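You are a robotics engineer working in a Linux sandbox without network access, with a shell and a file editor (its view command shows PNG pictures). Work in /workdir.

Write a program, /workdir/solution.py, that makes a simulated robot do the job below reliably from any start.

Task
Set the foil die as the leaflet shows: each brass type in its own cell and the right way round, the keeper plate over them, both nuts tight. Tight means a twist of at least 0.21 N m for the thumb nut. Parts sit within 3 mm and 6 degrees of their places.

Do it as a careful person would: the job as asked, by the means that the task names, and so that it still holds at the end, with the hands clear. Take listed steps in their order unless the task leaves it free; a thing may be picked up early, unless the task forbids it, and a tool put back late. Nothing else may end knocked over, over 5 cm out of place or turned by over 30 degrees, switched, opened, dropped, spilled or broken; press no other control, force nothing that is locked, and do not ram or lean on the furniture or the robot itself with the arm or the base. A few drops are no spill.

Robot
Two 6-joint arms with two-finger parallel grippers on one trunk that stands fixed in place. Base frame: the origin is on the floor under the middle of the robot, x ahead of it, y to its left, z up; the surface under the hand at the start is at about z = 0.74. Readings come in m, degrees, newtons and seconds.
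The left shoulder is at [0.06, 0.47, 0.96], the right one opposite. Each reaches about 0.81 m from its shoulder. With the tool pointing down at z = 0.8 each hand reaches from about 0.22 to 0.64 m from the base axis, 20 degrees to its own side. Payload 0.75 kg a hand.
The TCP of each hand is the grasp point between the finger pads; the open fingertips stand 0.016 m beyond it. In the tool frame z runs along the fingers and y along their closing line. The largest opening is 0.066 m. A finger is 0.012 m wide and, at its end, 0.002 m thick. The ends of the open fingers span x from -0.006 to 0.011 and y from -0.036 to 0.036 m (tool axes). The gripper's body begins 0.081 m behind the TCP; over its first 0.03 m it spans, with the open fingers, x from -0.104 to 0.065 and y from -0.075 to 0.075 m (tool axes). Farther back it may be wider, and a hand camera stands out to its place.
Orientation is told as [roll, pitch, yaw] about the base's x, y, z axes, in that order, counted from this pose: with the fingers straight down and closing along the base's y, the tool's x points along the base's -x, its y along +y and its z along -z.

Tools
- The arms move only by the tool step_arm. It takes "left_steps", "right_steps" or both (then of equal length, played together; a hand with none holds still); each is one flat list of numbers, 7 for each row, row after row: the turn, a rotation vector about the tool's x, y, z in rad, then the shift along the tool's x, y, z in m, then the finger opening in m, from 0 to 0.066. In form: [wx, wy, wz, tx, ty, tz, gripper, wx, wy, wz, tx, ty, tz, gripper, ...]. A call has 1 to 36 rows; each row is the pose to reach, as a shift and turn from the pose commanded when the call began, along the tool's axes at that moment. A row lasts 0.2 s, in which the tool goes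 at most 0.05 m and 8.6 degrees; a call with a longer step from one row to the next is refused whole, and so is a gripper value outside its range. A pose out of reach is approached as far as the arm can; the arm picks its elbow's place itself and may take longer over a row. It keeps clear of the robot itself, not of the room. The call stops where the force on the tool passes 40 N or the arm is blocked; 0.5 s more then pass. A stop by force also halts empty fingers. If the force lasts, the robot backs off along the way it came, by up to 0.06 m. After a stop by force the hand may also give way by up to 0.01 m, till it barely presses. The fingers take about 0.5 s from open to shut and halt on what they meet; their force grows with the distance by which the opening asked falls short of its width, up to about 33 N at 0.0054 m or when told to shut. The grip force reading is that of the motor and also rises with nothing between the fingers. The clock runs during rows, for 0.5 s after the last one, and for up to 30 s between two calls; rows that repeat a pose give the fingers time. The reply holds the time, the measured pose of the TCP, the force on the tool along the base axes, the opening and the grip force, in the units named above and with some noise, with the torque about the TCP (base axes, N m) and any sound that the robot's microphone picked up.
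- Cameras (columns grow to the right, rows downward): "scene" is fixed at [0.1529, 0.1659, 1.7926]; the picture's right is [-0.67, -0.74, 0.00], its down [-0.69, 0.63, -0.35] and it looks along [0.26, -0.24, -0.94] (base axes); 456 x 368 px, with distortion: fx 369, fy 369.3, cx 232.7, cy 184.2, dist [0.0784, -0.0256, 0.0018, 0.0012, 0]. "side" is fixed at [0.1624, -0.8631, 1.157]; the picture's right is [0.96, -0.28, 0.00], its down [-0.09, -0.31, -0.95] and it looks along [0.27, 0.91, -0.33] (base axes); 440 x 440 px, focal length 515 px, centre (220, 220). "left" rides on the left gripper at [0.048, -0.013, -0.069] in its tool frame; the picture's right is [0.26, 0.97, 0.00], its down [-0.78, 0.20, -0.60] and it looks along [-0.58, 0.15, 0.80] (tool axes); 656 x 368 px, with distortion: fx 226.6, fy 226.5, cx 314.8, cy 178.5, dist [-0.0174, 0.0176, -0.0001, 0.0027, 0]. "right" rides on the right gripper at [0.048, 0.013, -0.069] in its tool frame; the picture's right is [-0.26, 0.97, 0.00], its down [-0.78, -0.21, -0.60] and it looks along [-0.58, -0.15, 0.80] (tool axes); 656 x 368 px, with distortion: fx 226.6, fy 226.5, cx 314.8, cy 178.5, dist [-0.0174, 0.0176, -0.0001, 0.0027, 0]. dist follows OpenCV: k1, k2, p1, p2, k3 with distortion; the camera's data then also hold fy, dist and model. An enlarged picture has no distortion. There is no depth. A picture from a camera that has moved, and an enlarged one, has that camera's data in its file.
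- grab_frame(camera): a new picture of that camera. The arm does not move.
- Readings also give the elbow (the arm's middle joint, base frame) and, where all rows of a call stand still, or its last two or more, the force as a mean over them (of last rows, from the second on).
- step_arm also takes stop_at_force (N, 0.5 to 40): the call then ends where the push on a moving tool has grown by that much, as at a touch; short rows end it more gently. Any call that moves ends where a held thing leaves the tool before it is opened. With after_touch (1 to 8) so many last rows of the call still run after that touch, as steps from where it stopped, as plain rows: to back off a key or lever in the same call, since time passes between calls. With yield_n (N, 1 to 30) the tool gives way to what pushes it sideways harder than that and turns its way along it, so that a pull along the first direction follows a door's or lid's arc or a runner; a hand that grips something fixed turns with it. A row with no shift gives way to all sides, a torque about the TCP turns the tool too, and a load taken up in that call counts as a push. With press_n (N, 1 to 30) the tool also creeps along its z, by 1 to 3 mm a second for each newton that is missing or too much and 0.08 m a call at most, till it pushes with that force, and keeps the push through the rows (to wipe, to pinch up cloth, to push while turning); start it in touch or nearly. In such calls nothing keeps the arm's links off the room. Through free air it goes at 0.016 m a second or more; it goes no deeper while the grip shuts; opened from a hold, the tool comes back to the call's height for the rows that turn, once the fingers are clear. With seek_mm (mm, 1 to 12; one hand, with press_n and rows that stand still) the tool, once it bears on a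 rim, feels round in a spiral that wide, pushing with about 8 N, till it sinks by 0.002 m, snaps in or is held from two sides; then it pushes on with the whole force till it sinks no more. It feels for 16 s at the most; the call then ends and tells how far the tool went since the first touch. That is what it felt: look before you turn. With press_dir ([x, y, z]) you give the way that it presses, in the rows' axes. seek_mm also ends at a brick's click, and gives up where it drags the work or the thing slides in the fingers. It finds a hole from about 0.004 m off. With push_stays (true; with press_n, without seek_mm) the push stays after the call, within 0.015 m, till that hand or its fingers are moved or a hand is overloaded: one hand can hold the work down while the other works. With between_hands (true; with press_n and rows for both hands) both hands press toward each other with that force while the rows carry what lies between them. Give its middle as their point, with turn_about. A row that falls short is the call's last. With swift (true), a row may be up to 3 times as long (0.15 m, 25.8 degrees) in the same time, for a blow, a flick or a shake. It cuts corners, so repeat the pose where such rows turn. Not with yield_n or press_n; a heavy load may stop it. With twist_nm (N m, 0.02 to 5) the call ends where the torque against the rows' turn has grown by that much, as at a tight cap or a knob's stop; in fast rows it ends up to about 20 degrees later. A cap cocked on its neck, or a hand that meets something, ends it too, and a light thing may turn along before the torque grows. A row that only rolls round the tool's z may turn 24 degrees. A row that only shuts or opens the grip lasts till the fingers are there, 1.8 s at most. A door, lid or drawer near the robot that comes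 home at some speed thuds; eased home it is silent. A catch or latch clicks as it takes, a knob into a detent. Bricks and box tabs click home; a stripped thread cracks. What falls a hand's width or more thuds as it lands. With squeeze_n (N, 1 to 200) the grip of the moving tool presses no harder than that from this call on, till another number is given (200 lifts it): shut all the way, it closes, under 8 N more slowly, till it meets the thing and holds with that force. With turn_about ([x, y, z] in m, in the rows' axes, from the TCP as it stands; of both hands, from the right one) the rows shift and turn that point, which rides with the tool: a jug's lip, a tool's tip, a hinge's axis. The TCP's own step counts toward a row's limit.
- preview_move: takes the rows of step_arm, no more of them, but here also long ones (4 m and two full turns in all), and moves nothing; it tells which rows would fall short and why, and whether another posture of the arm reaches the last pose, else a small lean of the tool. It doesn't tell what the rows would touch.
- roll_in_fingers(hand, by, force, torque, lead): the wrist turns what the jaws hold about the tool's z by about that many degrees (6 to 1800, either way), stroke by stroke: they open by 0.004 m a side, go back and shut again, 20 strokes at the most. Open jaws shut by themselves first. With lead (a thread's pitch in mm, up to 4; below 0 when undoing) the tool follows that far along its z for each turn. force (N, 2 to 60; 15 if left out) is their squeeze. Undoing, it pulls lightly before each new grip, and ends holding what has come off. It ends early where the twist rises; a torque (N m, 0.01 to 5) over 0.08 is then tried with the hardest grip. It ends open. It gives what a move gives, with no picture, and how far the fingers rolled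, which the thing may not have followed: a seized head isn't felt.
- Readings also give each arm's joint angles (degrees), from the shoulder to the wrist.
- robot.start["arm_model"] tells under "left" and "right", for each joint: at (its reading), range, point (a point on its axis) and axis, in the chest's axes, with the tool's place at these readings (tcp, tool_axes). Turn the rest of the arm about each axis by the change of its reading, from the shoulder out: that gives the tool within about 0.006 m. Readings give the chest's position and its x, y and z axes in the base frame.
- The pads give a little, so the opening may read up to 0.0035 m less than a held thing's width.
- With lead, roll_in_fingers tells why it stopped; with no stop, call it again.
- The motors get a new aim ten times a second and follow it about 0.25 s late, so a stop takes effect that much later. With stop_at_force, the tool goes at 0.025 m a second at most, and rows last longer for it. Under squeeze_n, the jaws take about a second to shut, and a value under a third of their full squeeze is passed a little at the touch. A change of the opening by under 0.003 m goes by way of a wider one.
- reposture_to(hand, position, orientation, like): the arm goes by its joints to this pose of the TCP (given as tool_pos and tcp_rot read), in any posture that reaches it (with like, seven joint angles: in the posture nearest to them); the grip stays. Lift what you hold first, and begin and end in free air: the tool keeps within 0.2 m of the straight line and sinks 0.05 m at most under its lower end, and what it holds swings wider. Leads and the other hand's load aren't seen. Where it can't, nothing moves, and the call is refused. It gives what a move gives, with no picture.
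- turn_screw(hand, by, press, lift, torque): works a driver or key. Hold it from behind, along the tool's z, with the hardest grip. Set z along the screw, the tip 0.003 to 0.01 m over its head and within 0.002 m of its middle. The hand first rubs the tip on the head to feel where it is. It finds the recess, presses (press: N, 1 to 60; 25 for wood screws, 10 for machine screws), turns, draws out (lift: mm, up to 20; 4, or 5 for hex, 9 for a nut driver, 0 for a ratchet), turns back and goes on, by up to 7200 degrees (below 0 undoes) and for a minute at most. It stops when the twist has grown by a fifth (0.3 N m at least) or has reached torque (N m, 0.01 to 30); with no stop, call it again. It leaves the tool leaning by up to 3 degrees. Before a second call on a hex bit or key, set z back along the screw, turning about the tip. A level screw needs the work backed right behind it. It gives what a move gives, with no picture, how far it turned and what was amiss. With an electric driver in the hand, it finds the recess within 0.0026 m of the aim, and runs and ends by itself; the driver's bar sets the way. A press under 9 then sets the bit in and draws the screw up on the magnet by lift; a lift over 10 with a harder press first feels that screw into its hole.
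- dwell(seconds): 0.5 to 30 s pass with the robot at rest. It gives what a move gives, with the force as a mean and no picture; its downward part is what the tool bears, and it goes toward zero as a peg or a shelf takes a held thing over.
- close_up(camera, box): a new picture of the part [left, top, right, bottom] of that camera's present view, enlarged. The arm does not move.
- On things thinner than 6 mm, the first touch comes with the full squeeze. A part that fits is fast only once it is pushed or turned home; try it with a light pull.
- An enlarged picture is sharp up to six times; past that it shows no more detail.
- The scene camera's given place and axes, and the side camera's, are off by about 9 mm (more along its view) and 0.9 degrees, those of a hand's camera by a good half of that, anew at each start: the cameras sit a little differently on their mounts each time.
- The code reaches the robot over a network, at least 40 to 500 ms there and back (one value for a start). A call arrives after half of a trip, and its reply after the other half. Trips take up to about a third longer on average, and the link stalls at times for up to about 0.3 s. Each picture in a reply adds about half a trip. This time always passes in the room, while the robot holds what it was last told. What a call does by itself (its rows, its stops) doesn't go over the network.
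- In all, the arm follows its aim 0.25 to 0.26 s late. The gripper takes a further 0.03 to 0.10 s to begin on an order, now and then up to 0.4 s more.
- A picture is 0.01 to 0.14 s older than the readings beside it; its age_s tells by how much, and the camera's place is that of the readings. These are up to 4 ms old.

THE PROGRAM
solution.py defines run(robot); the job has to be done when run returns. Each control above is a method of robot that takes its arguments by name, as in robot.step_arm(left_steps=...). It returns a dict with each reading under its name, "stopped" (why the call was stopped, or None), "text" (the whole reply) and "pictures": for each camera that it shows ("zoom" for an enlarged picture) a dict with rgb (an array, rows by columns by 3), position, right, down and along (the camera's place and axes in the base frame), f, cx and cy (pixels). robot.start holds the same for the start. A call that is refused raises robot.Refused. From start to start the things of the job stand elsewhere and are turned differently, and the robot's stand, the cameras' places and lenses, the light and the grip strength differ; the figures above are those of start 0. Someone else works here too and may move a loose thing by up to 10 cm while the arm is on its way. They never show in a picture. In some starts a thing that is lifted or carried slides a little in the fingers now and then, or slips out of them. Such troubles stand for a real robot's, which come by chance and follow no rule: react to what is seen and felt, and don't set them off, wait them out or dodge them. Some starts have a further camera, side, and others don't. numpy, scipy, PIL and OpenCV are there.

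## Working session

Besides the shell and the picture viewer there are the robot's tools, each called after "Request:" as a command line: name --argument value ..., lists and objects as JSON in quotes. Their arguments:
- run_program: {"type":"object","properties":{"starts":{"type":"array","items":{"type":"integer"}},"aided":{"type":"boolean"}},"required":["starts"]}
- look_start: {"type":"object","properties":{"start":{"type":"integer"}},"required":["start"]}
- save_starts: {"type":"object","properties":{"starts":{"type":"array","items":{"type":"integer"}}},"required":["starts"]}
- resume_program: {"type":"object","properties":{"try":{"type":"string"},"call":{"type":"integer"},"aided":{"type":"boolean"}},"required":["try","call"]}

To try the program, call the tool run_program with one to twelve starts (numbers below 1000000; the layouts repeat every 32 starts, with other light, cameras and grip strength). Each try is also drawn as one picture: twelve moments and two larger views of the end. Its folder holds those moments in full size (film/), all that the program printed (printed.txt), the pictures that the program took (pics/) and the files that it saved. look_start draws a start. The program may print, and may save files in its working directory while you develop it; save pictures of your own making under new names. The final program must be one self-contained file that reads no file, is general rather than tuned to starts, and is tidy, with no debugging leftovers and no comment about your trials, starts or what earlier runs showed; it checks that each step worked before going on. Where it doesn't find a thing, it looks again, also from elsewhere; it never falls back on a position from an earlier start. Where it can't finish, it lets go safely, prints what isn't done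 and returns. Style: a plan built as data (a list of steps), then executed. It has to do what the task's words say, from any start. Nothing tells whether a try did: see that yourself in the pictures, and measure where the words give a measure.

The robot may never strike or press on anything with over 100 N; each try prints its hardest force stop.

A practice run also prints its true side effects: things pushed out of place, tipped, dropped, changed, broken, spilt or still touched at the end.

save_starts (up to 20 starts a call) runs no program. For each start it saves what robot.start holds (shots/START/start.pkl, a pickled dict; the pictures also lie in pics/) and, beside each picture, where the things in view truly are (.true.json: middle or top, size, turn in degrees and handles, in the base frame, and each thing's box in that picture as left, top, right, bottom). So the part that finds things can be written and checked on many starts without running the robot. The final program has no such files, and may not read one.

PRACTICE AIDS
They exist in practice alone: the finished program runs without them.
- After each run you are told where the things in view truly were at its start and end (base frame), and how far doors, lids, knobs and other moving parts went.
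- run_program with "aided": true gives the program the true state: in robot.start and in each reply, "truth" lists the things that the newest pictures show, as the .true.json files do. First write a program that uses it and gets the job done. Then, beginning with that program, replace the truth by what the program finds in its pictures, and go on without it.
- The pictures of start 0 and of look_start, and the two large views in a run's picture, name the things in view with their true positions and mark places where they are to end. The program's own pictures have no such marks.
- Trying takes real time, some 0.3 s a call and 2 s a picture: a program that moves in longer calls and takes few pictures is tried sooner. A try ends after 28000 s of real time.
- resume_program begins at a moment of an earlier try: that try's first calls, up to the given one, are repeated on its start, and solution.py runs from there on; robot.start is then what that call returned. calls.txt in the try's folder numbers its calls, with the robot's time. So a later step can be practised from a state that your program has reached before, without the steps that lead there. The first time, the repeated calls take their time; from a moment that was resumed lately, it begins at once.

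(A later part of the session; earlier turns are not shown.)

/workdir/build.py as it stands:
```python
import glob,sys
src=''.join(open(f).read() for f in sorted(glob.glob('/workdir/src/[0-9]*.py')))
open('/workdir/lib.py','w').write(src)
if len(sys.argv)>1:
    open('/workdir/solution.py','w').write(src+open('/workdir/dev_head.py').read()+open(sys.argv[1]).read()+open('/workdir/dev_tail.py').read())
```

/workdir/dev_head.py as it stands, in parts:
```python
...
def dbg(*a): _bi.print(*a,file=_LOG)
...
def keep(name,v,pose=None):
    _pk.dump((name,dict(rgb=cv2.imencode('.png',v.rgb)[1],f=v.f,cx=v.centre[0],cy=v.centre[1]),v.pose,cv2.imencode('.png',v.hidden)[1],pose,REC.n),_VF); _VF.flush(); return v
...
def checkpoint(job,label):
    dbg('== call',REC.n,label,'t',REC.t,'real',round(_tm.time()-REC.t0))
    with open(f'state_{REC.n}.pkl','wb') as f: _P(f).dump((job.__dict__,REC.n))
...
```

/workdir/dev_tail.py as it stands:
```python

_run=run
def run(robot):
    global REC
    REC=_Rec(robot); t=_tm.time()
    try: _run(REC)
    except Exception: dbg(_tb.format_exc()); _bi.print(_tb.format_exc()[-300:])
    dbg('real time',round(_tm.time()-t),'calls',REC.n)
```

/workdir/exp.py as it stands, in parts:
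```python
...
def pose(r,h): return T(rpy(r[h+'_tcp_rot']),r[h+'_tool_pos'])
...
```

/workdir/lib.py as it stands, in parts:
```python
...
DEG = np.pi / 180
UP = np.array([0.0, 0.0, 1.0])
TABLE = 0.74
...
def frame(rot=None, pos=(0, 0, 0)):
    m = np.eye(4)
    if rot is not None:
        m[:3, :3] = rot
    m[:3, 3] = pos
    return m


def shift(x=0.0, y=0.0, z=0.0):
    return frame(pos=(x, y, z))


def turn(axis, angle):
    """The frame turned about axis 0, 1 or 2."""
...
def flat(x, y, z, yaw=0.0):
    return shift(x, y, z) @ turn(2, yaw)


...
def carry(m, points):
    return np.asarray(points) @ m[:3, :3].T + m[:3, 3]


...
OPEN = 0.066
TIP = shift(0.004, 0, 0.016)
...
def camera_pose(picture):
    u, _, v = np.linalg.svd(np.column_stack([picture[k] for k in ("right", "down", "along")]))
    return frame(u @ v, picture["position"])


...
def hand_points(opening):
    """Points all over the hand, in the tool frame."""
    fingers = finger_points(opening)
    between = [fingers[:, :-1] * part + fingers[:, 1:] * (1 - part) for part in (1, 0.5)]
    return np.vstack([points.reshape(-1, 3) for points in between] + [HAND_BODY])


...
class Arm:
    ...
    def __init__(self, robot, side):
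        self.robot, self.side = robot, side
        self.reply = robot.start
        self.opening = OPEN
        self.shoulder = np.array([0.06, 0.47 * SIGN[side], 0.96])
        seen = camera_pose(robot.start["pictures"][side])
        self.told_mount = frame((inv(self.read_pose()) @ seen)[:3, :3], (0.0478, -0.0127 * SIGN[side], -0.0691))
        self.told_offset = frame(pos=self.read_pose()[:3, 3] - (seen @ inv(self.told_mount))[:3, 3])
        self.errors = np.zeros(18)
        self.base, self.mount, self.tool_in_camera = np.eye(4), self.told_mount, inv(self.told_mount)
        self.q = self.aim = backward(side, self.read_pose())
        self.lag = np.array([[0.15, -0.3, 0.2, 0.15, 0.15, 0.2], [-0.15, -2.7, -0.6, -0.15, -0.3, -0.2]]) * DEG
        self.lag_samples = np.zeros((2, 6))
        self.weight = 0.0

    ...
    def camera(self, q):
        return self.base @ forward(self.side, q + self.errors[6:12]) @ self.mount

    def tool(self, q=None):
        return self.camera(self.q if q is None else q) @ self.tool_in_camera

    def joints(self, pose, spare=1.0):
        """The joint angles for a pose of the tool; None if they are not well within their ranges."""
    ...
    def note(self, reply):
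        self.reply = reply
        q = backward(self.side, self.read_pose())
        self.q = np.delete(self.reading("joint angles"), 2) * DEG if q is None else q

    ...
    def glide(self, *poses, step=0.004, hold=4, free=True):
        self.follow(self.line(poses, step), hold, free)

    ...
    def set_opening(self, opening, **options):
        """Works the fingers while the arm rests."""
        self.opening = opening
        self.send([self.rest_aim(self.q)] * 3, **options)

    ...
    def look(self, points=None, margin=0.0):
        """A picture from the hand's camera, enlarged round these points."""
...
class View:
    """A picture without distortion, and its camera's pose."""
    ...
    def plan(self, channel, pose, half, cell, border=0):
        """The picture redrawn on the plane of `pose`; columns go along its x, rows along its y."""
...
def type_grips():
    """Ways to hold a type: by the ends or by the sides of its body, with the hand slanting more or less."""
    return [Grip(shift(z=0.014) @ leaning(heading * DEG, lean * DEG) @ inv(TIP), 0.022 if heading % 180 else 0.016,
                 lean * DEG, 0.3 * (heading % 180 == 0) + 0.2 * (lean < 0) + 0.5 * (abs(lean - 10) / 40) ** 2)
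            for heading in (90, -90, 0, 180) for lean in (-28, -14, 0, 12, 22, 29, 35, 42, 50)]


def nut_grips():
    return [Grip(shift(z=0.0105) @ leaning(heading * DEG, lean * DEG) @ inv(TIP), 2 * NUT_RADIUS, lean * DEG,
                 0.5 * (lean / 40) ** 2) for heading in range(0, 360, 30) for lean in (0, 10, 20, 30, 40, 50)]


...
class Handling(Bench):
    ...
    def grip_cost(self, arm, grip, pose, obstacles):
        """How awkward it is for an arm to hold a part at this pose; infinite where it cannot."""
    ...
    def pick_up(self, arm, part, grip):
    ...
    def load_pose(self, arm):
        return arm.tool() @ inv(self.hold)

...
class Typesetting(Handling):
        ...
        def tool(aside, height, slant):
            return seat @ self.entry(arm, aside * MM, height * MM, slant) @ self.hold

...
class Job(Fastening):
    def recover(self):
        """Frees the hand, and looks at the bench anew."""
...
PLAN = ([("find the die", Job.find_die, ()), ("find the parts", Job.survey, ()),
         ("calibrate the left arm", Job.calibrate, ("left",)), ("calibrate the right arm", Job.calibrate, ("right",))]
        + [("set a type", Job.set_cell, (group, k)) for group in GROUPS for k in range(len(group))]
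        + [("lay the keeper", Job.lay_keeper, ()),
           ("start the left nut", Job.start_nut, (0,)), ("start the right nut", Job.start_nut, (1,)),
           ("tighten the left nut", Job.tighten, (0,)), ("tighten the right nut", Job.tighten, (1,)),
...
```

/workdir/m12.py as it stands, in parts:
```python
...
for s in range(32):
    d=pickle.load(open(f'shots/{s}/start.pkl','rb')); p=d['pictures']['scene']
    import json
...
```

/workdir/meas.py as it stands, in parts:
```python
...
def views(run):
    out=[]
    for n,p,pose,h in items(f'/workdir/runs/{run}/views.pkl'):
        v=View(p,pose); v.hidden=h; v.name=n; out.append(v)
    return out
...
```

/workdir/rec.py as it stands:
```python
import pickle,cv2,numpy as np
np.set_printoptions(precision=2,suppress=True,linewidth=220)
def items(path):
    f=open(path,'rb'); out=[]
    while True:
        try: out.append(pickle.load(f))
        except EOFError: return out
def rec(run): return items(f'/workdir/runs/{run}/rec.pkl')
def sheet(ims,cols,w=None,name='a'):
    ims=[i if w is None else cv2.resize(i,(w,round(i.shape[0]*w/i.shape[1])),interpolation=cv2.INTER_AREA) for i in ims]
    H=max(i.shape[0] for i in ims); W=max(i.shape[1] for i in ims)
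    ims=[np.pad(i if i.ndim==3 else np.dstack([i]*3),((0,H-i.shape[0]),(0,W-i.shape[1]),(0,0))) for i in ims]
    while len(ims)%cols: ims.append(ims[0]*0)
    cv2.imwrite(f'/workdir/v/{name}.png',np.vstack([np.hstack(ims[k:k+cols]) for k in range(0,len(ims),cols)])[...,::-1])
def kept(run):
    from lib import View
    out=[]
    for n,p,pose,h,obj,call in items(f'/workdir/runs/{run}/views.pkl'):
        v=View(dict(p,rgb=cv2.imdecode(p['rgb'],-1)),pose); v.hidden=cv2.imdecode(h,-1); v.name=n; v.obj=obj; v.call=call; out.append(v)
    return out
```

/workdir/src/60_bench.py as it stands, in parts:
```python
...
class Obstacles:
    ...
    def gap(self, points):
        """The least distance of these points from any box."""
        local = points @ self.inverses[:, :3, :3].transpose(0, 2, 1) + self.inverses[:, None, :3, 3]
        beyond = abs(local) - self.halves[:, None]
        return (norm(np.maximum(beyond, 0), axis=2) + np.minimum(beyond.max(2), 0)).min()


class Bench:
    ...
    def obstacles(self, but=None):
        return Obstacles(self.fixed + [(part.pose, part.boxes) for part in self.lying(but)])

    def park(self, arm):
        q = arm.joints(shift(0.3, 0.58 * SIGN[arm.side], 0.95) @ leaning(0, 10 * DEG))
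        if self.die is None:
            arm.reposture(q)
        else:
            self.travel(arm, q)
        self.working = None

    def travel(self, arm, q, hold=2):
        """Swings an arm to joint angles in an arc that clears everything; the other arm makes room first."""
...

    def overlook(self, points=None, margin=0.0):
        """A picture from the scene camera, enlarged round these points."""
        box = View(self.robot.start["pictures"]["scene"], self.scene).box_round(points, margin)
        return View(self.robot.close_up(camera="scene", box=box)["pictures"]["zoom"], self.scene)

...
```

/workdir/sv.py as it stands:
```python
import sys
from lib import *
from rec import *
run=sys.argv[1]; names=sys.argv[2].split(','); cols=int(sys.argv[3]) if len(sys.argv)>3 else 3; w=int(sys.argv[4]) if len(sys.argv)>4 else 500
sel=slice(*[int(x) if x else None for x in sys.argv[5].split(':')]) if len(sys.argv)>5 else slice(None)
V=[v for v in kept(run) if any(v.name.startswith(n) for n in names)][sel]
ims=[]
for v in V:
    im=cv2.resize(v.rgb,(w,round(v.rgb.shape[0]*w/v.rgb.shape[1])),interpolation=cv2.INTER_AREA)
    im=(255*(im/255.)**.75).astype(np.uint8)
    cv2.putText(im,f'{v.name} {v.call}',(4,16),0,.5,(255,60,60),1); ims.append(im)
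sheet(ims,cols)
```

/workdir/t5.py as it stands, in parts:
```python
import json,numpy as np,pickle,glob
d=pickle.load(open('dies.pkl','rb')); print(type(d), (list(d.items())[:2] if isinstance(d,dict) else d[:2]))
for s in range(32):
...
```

Request:
resume_program --try "024_start105" --call 445

```text
start 105: the program ran to its end; ended at 1135 s after 19 calls; force stops 0; side effects: fd keeper is still touched; picture: runs/030_start105/film.png
truly, at the start (base frame, m): letter b type middle [0.563, -0.292, 0.754], turned -146.0 degrees; letter r type middle [0.452, 0.153, 0.754], turned -35.0 degrees; letter i type middle [0.629, 0.139, 0.754], turned 118.0 degrees; letter m type middle [0.513, -0.346, 0.754], turned -25.0 degrees; letter c type middle [0.398, 0.173, 0.754], turned -157.0 degrees; letter a type middle [0.395, -0.461, 0.754], turned -96.0 degrees; letter s type middle [0.66, 0.229, 0.754], turned -147.0 degrees; letter k type middle [0.256, -0.148, 0.754], turned -75.0 degrees; diamond type middle [0.531, 0.256, 0.754], turned 177.0 degrees; letter n type middle [0.514, -0.244, 0.754], turned -55.0 degrees; letter o type middle [0.442, 0.229, 0.754], turned 127.0 degrees; figure eight type middle [0.415, -0.245, 0.754], turned -112.0 degrees; diamond type middle [0.521, 0.144, 0.754], turned -28.0 degrees; keeper plate middle [0.62, -0.043, 0.761], turned -89.0 degrees; thumb nut middle [0.687, 0.142, 0.75], turned 107.0 degrees; thumb nut middle [0.646, -0.222, 0.75], turned -91.0 degrees
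truly, at the end (base frame, m): letter b type middle [0.506, -0.12, 0.764], turned -90.0 degrees; letter r type middle [0.506, -0.101, 0.764], turned -90.0 degrees; letter i type middle [0.506, -0.08, 0.764], turned 90.0 degrees; letter m type middle [0.506, -0.06, 0.764], turned -90.0 degrees; letter c type middle [0.506, -0.04, 0.764], turned -90.0 degrees; letter a type middle [0.506, -0.02, 0.764], turned -90.0 degrees; letter s type middle [0.506, 0.0, 0.764], turned -90.0 degrees; letter k type middle [0.506, 0.02, 0.764], turned -90.0 degrees; diamond type middle [0.444, -0.09, 0.764], turned 90.0 degrees; letter n type middle [0.444, -0.071, 0.764], turned 90.0 degrees; letter o type middle [0.444, -0.05, 0.764], turned -89.0 degrees; figure eight type middle [0.444, -0.03, 0.764], turned -89.0 degrees; diamond type middle [0.444, -0.01, 0.764], turned -90.0 degrees; keeper plate middle [0.611, -0.128, 0.806], turned -89.0 degrees; thumb nut middle [0.687, 0.142, 0.75], turned 107.0 degrees; thumb nut middle [0.645, -0.277, 0.75], turned -103.0 degrees
```

```bash
cd /workdir && cat runs/030_start105/log.txt; python3 sv.py 030_start105 side 3 500
```

```text
slid 1 0.578 [0.93 1.15 0.65] [18.7, 16.8, -7.3] [ 41.89  63.01  46.98 -28.49  43.95  61.25]
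lift 1 0.577 [-0.45 -1.06 12.18] [12.8, 11.2, -9.4] [-0.03  3.82  0.63  0.17 -0.4   0.06]
slid 2 0.564 [0.76 1.69 0.82] [17.1, 15.1, -8.8] [ 40.42  59.27  54.65 -29.99  39.73  62.75]
lift 2 0.563 [-0.52  0.15 12.85] [12.1, 11.2, -9.3] [ 0.03  3.77  0.47  0.21 -0.47  0.32]
slid 3 0.55 [0.7  1.05 0.78] [15.0, 13.0, -9.5] [ 38.79  56.12  61.1  -31.32  36.13  63.83]
lift 3 0.549 [ 0.01 -0.86 13.34] [14.6, 12.9, -9.9] [-0.04  3.53  0.82 -0.27 -0.82  0.87]
slid 4 0.538 [0.73 2.34 0.38] [14.3, 11.7, -9.2] [ 37.29  53.78  66.02 -32.66  33.39  64.31]
lift 4 0.537 [-0.17  0.42 13.31] [13.7, 10.3, -8.7] [ 0.04  3.63  0.42 -0.01 -0.56  0.17]
lift 4 0.537 [ 0.93 -0.49 44.74] [-0.5, -1.2, -9.0] [ 0.05  3.62  1.1  -0.49 -0.17  0.78]
real time 26 calls 464
```

View /workdir/v/a.png

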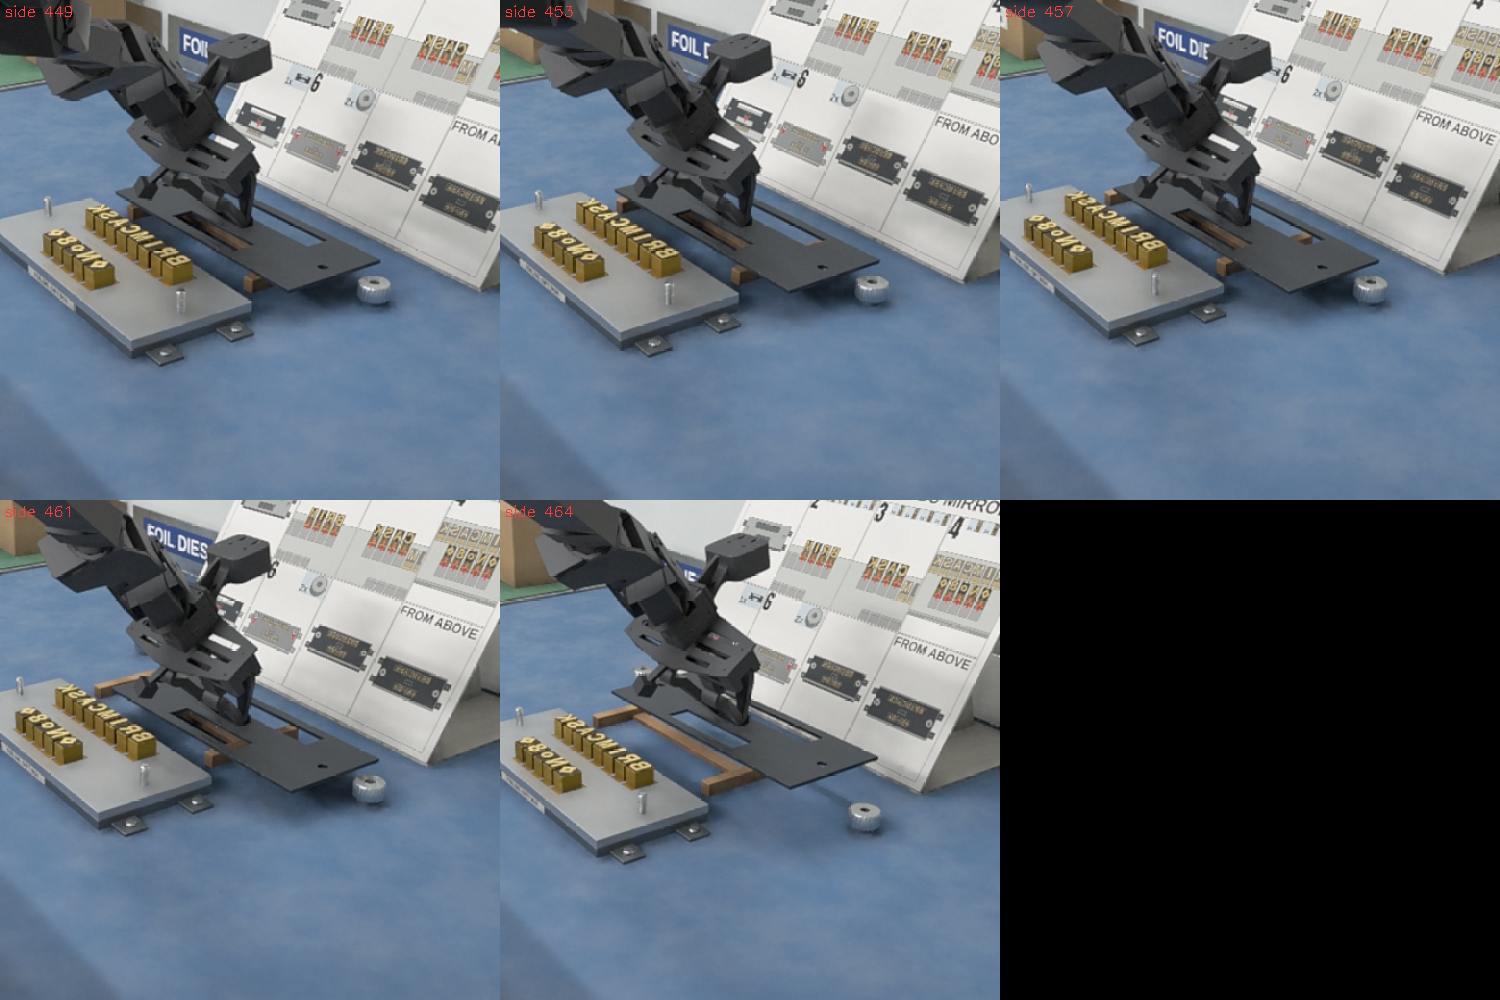

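```bash
cd /workdir && cat > t6.py <<'E'
import pickle,json,glob
from lib import *
from rec import *
dies=pickle.load(open('dies.pkl','rb'))
ims=[]
for s in (0,2,3,4,7,9,14,16,23,25,30,31):
    st=pickle.load(open(f'shots/{s}/start.pkl','rb')); p=st['pictures']['scene']
    K=np.array([[p['f'],0,p['cx']],[0,p.get('fy',p['f']),p['cy']],[0,0,1]])
    p=dict(p,rgb=cv2.undistort(p['rgb'],K,np.array(p.get('dist',[0]*5))))
    v=View(p,camera_pose(p))
    im=np.dstack([v.plan(c,flat(0.55,0,TABLE),(0.42,0.66),0.003) for c in ('red','grey','blue')]).clip(0,255).astype(np.uint8).copy()
    cv2.putText(im,str(s),(4,16),0,.5,(255,60,60),1); ims.append(im)
sheet(ims,6)
E
python3 t6.py; grep "^spot" runs/024_start99/log.txt | head -20
```

```text
spot [ 180. -620.] nut 0.41 0.0 [ 172.55 -613.95  739.95]
spot [ 182. -574.] nut 0.36 0.0 [ 173. -573.  740.]
spot [ 428. -620.] nut 0.33 0.0 [ 432.5 -617.   740. ]
spot [ 422. -196.] M 0.93 0.85 [ 420.88 -192.46  739.58]
spot [364. -72.] B 0.94 0.57 [363.64 -70.44 739.83]
spot [552. 354.] diamond 0.97 0.86 [550.06 354.46 740.06]
spot [542. -66.] nut 0.38 0.0 [542. -69. 740.]
spot [ 472. -250.] 8 0.94 0.6 [ 469.34 -248.41  739.63]
spot [ 534. -240.] N 0.94 0.87 [ 531.02 -236.84  739.31]
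spot [548. 132.] nut 0.39 0.0 [546.  127.5 740. ]
spot [ 508. -620.] nut 0.33 0.0 [ 494.  -615.5  740. ]
spot [ 566. -620.] nut 0.33 0.0 [ 576.  -613.5  740. ]
spot [484. 384.] S 0.96 0.61 [481.79 386.6  740.06]
spot [ 340. -214.] K 0.95 0.59 [ 336.9  -212.19  739.91]
spot [422. 250.] R 0.95 0.64 [422.   250.03 739.9 ]
spot [270.  68.] C 0.96 0.64 [270.96  68.57 740.06]
spot [ 608. -104.] nut 0.94 0.72 [ 609.88 -107.52  740.12]
spot [536. 272.] diamond 0.97 0.77 [535.98 271.01 739.86]
spot [ 760. -576.] nut 0.22 0.0 [ 746. -562.  740.]
spot [462. 296.] o 0.97 0.58 [461.95 296.04 739.99]
```

View /workdir/v/a.png

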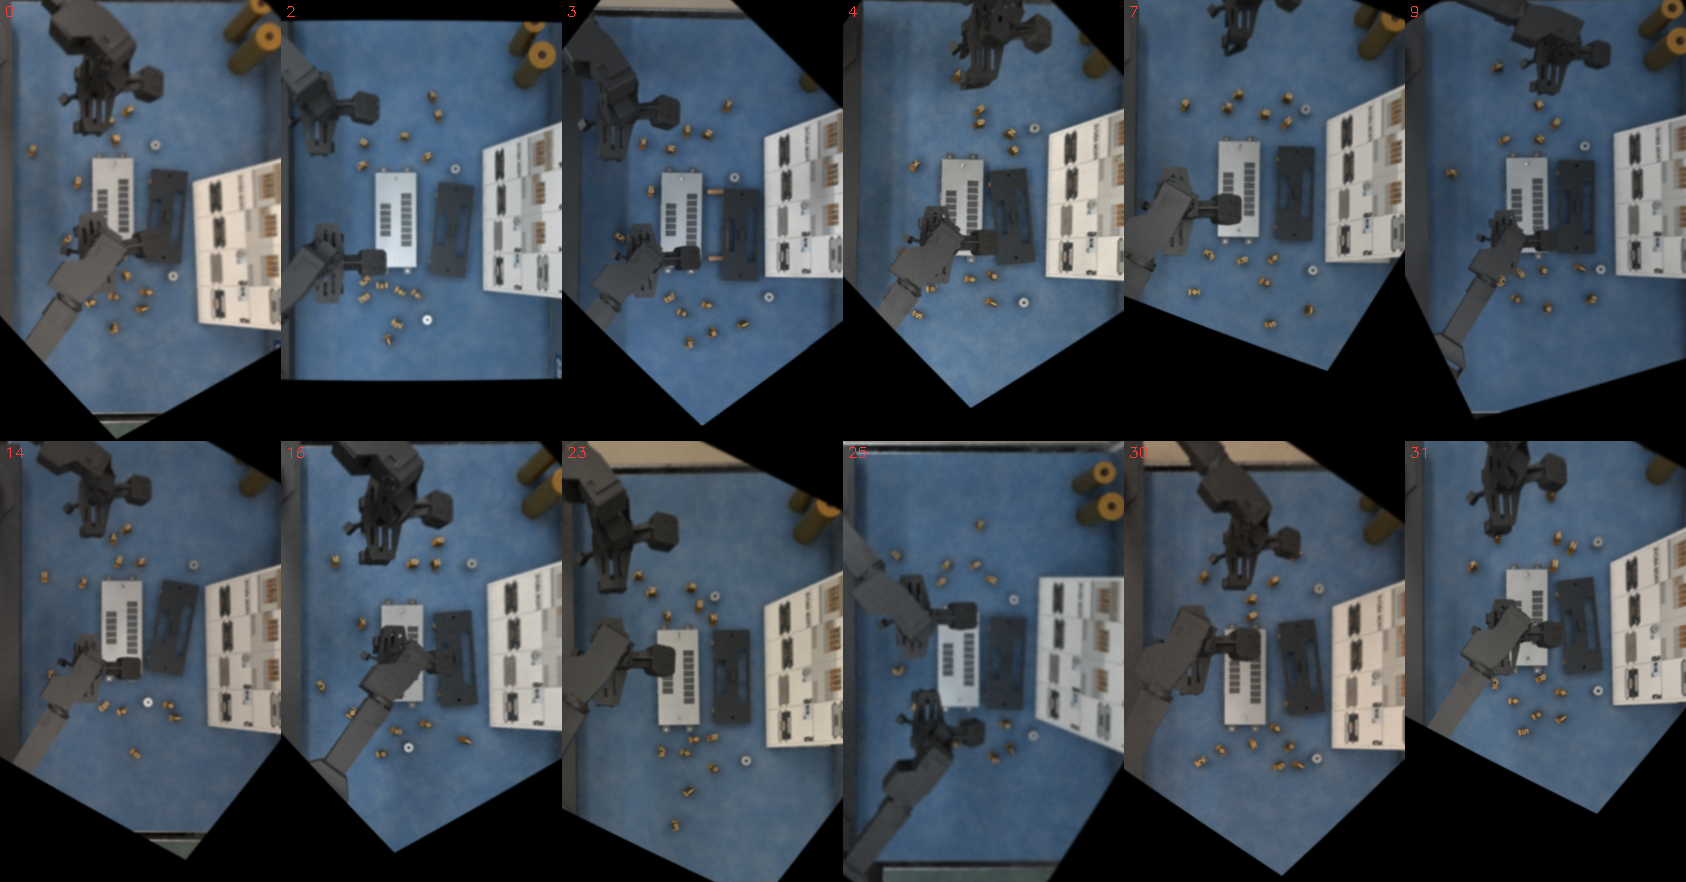

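```bash
cd /workdir && cp -r src src_024 && python3 - <<'E'
import re
p='src/60_bench.py'; s=open(p).read()
s=s.replace('''    def overlook(self, points=None''','''    def views_round(self, point):
        """Pictures of a place from above and from two more sides, by the nearer hand."""
        arm = min(self.arms, key=lambda arm: norm(arm.shoulder - point))
        stands = np.array([q for q, slant in self.stands(arm, point, (0.15, 0.2, 0.3), 0.035) if slant < 50 * DEG])
        if not len(stands):
            return []
        rays = np.array([arm.camera(q)[:3, 3] - point for q in stands])
        effort = 2 * norm(rays, axis=1)
        rays /= norm(rays, axis=1)[:, None]
        views, gain, arm.opening = [], 2 * rays[:, 2], OPEN
        for _ in range(3):
            k = np.argmax(gain - effort - 0.08 * norm(stands - arm.q, axis=1))
            gain = np.minimum(gain, norm(rays - rays[k], axis=1))
            self.travel(arm, stands[k])
            views.append(arm.look(point, 0.04))
        return views

    def overlook(self, points=None''')
open(p,'w').write(s)
E
cat > e16.py <<'E'
def run(robot):
    job=Job(robot); seed=int(abs(robot.start['left_tool_pos'][0])*1e4)+int(abs(robot.start['right_tool_pos'][1])*1e4); rng=np.random.default_rng(seed)
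    k=(0,4,6,8,8,10)[seed%6]; dbg('set',k)
    for title,step,a in PLAN[:4+k]:
        try: step(job,*a)
        except Trouble as t: dbg('TROUBLE',t); job.recover()
    places=[job.die@shift(0.031,rng.uniform(-.03,.03)),job.die@shift(rng.uniform(-.04,.04),0.09),job.die@shift(rng.uniform(-.04,.04),-0.09),job.die@shift(0.08,rng.uniform(-.1,.1)),job.die@shift(-0.03,0)]+[None]*20
    todo=[p for p in job.types if not p.done and p.pose is not None][:9]+[n for n in job.nuts if n.pose is not None]
    for part,place in zip(todo,places):
        try:
            if part in job.nuts: place=None
            grips=nut_grips() if part in job.nuts else type_grips(); obs=job.obstacles(part)
            def cost(a,g):
                c=g.cost+job.grip_cost(a,g,part.pose,obs)
                if place is not None and a.joints(frame(part.pose[:3,:3],place[:3,3]+0.05*UP)@g.hold) is None: return np.inf
                return c
            c,arm,grip=min(((cost(a,g),a,g) for a in job.arms for g in grips),key=lambda o:o[0])
            if np.isinf(c): dbg('skip',part.name); continue
            job.pick_up(arm,part,grip)
            if place is not None: job.travel(arm,arm.joints(frame(part.pose[:3,:3],place[:3,3]+0.05*UP)@grip.hold))
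            for _ in range(30):
                t=arm.tool()@TIP@turn(1,rng.uniform(-45,45)*DEG)@turn(0,rng.uniform(-35,35)*DEG)@inv(TIP)
                t=shift(z=0.005)@t
                if arm.joints(t) is not None and job.obstacles().gap(carry(t,hand_points(0.04)))>0.012: arm.glide(t,step=0.015,hold=2); break
            dbg('drop',part.name,job.load_pose(arm)[:3,3]*1000)
            arm.set_opening(0.05); job.load=None; part.pose=None
            arm.glide(shift(z=0.02)@arm.tool(),step=0.01,hold=1)
        except Trouble as t:
            dbg('TROUBLE',t); job.load=None; part.pose=None; arm.set_opening(0.05)
    job.park(job.working)
    r=robot.close_up(camera='scene',box=[0,0,456,368]); truth=r['truth']; keep('whole',View(r['pictures']['zoom'],job.scene)); note('truth',truth)
    checkpoint(job,'dropped')
    for o in truth:
        if 'keeper' in o['name']: continue
        c=np.array(o['centre']); 
        if any(p.pose is not None and norm(p.pose[:2,3]-c[:2])<0.009 for p in job.types+job.nuts): continue
        dbg(o)
        try:
            for v in job.views_round(c+rng.normal(0,0.004,3)): keep('round '+o['name'],v,o)
        except Trouble as t: dbg('TROUBLE',t)
    job.park(job.working)
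    checkpoint(job,'looked')
E
python3 build.py e16.py
```

```text
(no output)
```

Request:
run_program --starts '[42,43,44,45,46]' --aided true

```text
start 42: the program ran to its end; ended at 1089 s after 403 calls; force stops 0; side effects: none; picture: runs/031_start42/film.png
truly, at the start (base frame, m): letter b type middle [0.516, -0.273, 0.754], turned 139.0 degrees; letter r type middle [0.374, 0.026, 0.754], turned 63.0 degrees; letter i type middle [0.622, 0.307, 0.754], turned 93.0 degrees; letter m type middle [0.309, -0.236, 0.754], turned 11.0 degrees; letter c type middle [0.341, 0.175, 0.754], turned -179.0 degrees; letter a type middle [0.516, -0.417, 0.754], turned -176.0 degrees; letter s type middle [0.604, 0.197, 0.754], turned -87.0 degrees; letter k type middle [0.34, -0.15, 0.754], turned -4.0 degrees; diamond type middle [0.501, 0.19, 0.754], turned 126.0 degrees; letter n type middle [0.489, -0.323, 0.754], turned -77.0 degrees; letter o type middle [0.454, 0.302, 0.754], turned -127.0 degrees; figure eight type middle [0.434, -0.273, 0.754], turned -124.0 degrees; diamond type middle [0.578, 0.134, 0.754], turned -12.0 degrees; keeper plate middle [0.618, -0.083, 0.761], turned -94.0 degrees; thumb nut middle [0.668, 0.095, 0.75], turned -87.0 degrees; thumb nut middle [0.573, -0.301, 0.75], turned 103.0 degrees
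truly, at the end (base frame, m): letter b type middle [0.506, -0.12, 0.764], turned -90.0 degrees; letter r type middle [0.5, -0.04, 0.785], turned -160.0 degrees; letter i type middle [0.506, -0.08, 0.764], turned 91.0 degrees; letter m type middle [0.506, -0.06, 0.764], turned -90.0 degrees; letter c type middle [0.506, -0.04, 0.764], turned -90.0 degrees; letter a type middle [0.506, -0.02, 0.764], turned -90.0 degrees; letter s type middle [0.506, 0.0, 0.764], turned -90.0 degrees; letter k type middle [0.506, 0.02, 0.764], turned -90.0 degrees; diamond type middle [0.55, -0.006, 0.748], turned 131.0 degrees; letter n type middle [0.519, -0.164, 0.766], turned 18.0 degrees; letter o type middle [0.505, 0.074, 0.766], turned 145.0 degrees; figure eight type middle [0.444, -0.03, 0.764], turned -90.0 degrees; diamond type middle [0.444, -0.01, 0.764], turned -90.0 degrees; keeper plate middle [0.621, -0.084, 0.761], turned -95.0 degrees; thumb nut middle [0.665, 0.079, 0.753], turned -120.0 degrees; thumb nut middle [0.616, -0.246, 0.75], turned -164.0 degrees

start 43: the program ran to its end; ended at 970 s after 387 calls; force stops 0; side effects: none; picture: runs/031_start43/film.png
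truly, at the start (base frame, m): letter b type middle [0.458, -0.322, 0.754], turned 108.0 degrees; letter r type middle [0.428, 0.216, 0.754], turned 97.0 degrees; letter i type middle [0.608, 0.191, 0.754], turned -77.0 degrees; letter m type middle [0.343, -0.229, 0.754], turned -74.0 degrees; letter c type middle [0.414, 0.137, 0.754], turned -171.0 degrees; letter a type middle [0.654, -0.349, 0.754], turned 52.0 degrees; letter s type middle [0.608, 0.227, 0.754], turned -84.0 degrees; letter k type middle [0.428, -0.254, 0.754], turned -147.0 degrees; diamond type middle [0.369, 0.204, 0.754], turned -39.0 degrees; letter n type middle [0.565, -0.26, 0.754], turned 144.0 degrees; letter o type middle [0.48, 0.202, 0.754], turned -82.0 degrees; figure eight type middle [0.446, -0.382, 0.754], turned 50.0 degrees; diamond type middle [0.547, 0.132, 0.754], turned -4.0 degrees; keeper plate middle [0.635, -0.073, 0.761], turned -92.0 degrees; thumb nut middle [0.67, 0.111, 0.75], turned -73.0 degrees; thumb nut middle [0.583, -0.349, 0.75], turned 72.0 degrees
truly, at the end (base frame, m): letter b type middle [0.506, -0.12, 0.764], turned -90.0 degrees; letter r type middle [0.424, 0.002, 0.766], turned -103.0 degrees; letter i type middle [0.506, -0.08, 0.764], turned -90.0 degrees; letter m type middle [0.506, -0.061, 0.764], turned -90.0 degrees; letter c type middle [0.414, 0.137, 0.754], turned -171.0 degrees; letter a type middle [0.44, -0.106, 0.766], turned -83.0 degrees; letter s type middle [0.383, 0.06, 0.748], turned -50.0 degrees; letter k type middle [0.568, 0.049, 0.748], turned 173.0 degrees; diamond type middle [0.369, 0.204, 0.754], turned -39.0 degrees; letter n type middle [0.586, -0.297, 0.754], turned 29.0 degrees; letter o type middle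 [0.463, 0.176, 0.753], turned -131.0 degrees; figure eight type middle [0.421, -0.326, 0.748], turned -11.0 degrees; diamond type middle [0.526, 0.182, 0.748], turned 135.0 degrees; keeper plate middle [0.636, -0.073, 0.761], turned -93.0 degrees; thumb nut middle [0.7, 0.082, 0.754], turned -49.0 degrees; thumb nut middle [0.602, -0.368, 0.754], turned 42.0 degrees

start 44: the program ran to its end; ended at 1023 s after 393 calls; force stops 0; side effects: none; picture: runs/031_start44/film.png
truly, at the start (base frame, m): letter b type middle [0.441, -0.315, 0.754], turned -67.0 degrees; letter r type middle [0.572, 0.059, 0.754], turned 19.0 degrees; letter i type middle [0.521, 0.212, 0.754], turned -108.0 degrees; letter m type middle [0.513, -0.368, 0.754], turned 178.0 degrees; letter c type middle [0.348, 0.041, 0.754], turned -85.0 degrees; letter a type middle [0.478, -0.527, 0.754], turned -22.0 degrees; letter s type middle [0.418, 0.275, 0.754], turned -168.0 degrees; letter k type middle [0.342, -0.215, 0.754], turned -80.0 degrees; diamond type middle [0.413, 0.136, 0.754], turned -70.0 degrees; letter n type middle [0.51, -0.317, 0.754], turned 100.0 degrees; letter o type middle [0.5, 0.132, 0.754], turned -105.0 degrees; figure eight type middle [0.634, -0.389, 0.754], turned 73.0 degrees; diamond type middle [0.598, 0.131, 0.754], turned -117.0 degrees; keeper plate middle [0.655, -0.115, 0.761], turned -92.0 degrees; thumb nut middle [0.617, 0.192, 0.75], turned -75.0 degrees; thumb nut middle [0.677, -0.338, 0.75], turned -171.0 degrees
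truly, at the end (base frame, m): letter b type middle [0.506, -0.17, 0.764], turned -90.0 degrees; letter r type middle [0.506, -0.15, 0.764], turned -90.0 degrees; letter i type middle [0.467, -0.139, 0.766], turned 132.0 degrees; letter m type middle [0.506, -0.11, 0.764], turned -90.0 degrees; letter c type middle [0.567, -0.062, 0.753], turned -113.0 degrees; letter a type middle [0.389, -0.267, 0.753], turned 100.0 degrees; letter s type middle [0.471, -0.081, 0.772], turned -161.0 degrees; letter k type middle [0.344, -0.182, 0.748], turned 81.0 degrees; diamond type middle [0.502, 0.146, 0.754], turned -72.0 degrees; letter n type middle [0.46, -0.299, 0.753], turned -40.0 degrees; letter o type middle [0.551, 0.149, 0.753], turned -42.0 degrees; figure eight type middle [0.604, -0.409, 0.748], turned -98.0 degrees; diamond type middle [0.685, 0.103, 0.753], turned -146.0 degrees; keeper plate middle [0.661, -0.115, 0.761], turned -95.0 degrees; thumb nut middle [0.653, 0.225, 0.75], turned -25.0 degrees; thumb nut middle [0.674, -0.39, 0.75], turned 153.0 degrees

start 45: the program ran to its end; ended at 387 s after 179 calls; force stops 0; side effects: fd type is still touched; picture: runs/031_start45/film.png
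truly, at the start (base frame, m): letter b type middle [0.478, -0.29, 0.754], turned 140.0 degrees; letter r type middle [0.515, 0.111, 0.754], turned -153.0 degrees; letter i type middle [0.661, 0.256, 0.754], turned -117.0 degrees; letter m type middle [0.252, -0.26, 0.754], turned 167.0 degrees; letter c type middle [0.283, 0.047, 0.754], turned 96.0 degrees; letter a type middle [0.578, -0.351, 0.754], turned -175.0 degrees; letter s type middle [0.374, 0.341, 0.754], turned 68.0 degrees; letter k type middle [0.409, -0.299, 0.754], turned -90.0 degrees; diamond type middle [0.266, 0.13, 0.754], turned 144.0 degrees; letter n type middle [0.537, -0.302, 0.754], turned 14.0 degrees; letter o type middle [0.435, 0.102, 0.754], turned -87.0 degrees; figure eight type middle [0.422, -0.352, 0.754], turned -15.0 degrees; diamond type middle [0.578, 0.148, 0.754], turned -122.0 degrees; keeper plate middle [0.619, -0.063, 0.761], turned -84.0 degrees; thumb nut middle [0.615, 0.194, 0.75], turned -96.0 degrees; thumb nut middle [0.654, -0.268, 0.75], turned 0.0 degrees
truly, at the end (base frame, m): letter b type middle [0.506, -0.191, 0.803], turned -90.0 degrees; letter r type middle [0.506, -0.17, 0.764], turned -90.0 degrees; letter i type middle [0.661, 0.256, 0.754], turned -117.0 degrees; letter m type middle [0.506, -0.13, 0.764], turned -90.0 degrees; letter c type middle [0.283, 0.047, 0.754], turned 96.0 degrees; letter a type middle [0.578, -0.351, 0.754], turned -175.0 degrees; letter s type middle [0.374, 0.341, 0.754], turned 68.0 degrees; letter k type middle [0.409, -0.299, 0.754], turned -90.0 degrees; diamond type middle [0.266, 0.13, 0.754], turned 144.0 degrees; letter n type middle [0.537, -0.302, 0.754], turned 14.0 degrees; letter o type middle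 [0.435, 0.102, 0.754], turned -87.0 degrees; figure eight type middle [0.422, -0.352, 0.754], turned -15.0 degrees; diamond type middle [0.578, 0.148, 0.754], turned -122.0 degrees; keeper plate middle [0.619, -0.063, 0.761], turned -84.0 degrees; thumb nut middle [0.615, 0.194, 0.75], turned -96.0 degrees; thumb nut middle [0.654, -0.268, 0.75], turned 0.0 degrees
ry: _run(REC)
         ~~~~^^^^^
  File "solution.py", line 1566, in run
    except Trouble as t: dbg('TROUBLE',t); job.recover()
                                           ~~~~~~~~~~~^^
  File "solution.py", line 1473, in recover
    raise Trouble("still holding")
<run_path>.Trouble: still holding

start 46: the program ran to its end; ended at 1151 s after 398 calls; force stops 0; side effects: none; picture: runs/031_start46/film.png
truly, at the start (base frame, m): letter b type middle [0.468, -0.299, 0.754], turned -153.0 degrees; letter r type middle [0.423, 0.135, 0.754], turned -132.0 degrees; letter i type middle [0.637, 0.169, 0.754], turned -94.0 degrees; letter m type middle [0.244, -0.257, 0.754], turned 3.0 degrees; letter c type middle [0.265, 0.043, 0.754], turned 168.0 degrees; letter a type middle [0.449, -0.369, 0.754], turned 178.0 degrees; letter s type middle [0.519, 0.279, 0.754], turned 133.0 degrees; letter k type middle [0.359, -0.238, 0.754], turned 16.0 degrees; diamond type middle [0.48, 0.15, 0.754], turned 69.0 degrees; letter n type middle [0.533, -0.296, 0.754], turned -103.0 degrees; letter o type middle [0.371, 0.081, 0.754], turned 61.0 degrees; figure eight type middle [0.491, -0.397, 0.754], turned -105.0 degrees; diamond type middle [0.619, 0.133, 0.754], turned -77.0 degrees; keeper plate middle [0.627, -0.099, 0.761], turned -80.0 degrees; thumb nut middle [0.553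, 0.123, 0.75], turned -123.0 degrees; thumb nut middle [0.688, -0.286, 0.75], turned 85.0 degrees
truly, at the end (base frame, m): letter b type middle [0.448, -0.308, 0.748], turned -37.0 degrees; letter r type middle [0.506, -0.15, 0.764], turned -90.0 degrees; letter i type middle [0.598, 0.186, 0.748], turned -169.0 degrees; letter m type middle [0.506, -0.109, 0.764], turned -90.0 degrees; letter c type middle [0.555, -0.043, 0.754], turned -171.0 degrees; letter a type middle [0.502, -0.191, 0.772], turned 26.0 degrees; letter s type middle [0.441, 0.002, 0.772], turned 47.0 degrees; letter k type middle [0.508, -0.128, 0.768], turned 90.0 degrees; diamond type middle [0.475, -0.146, 0.766], turned 105.0 degrees; letter n type middle [0.486, -0.3, 0.753], turned -58.0 degrees; letter o type middle [0.473, 0.072, 0.748], turned -96.0 degrees; figure eight type middle [0.526, -0.448, 0.748], turned 144.0 degrees; diamond type middle [0.658, 0.149, 0.753], turned -67.0 degrees; keeper plate middle [0.63, -0.099, 0.761], turned -80.0 degrees; thumb nut middle [0.604, 0.121, 0.75], turned -69.0 degrees; thumb nut middle [0.685, -0.286, 0.75], turned 84.0 degrees
```

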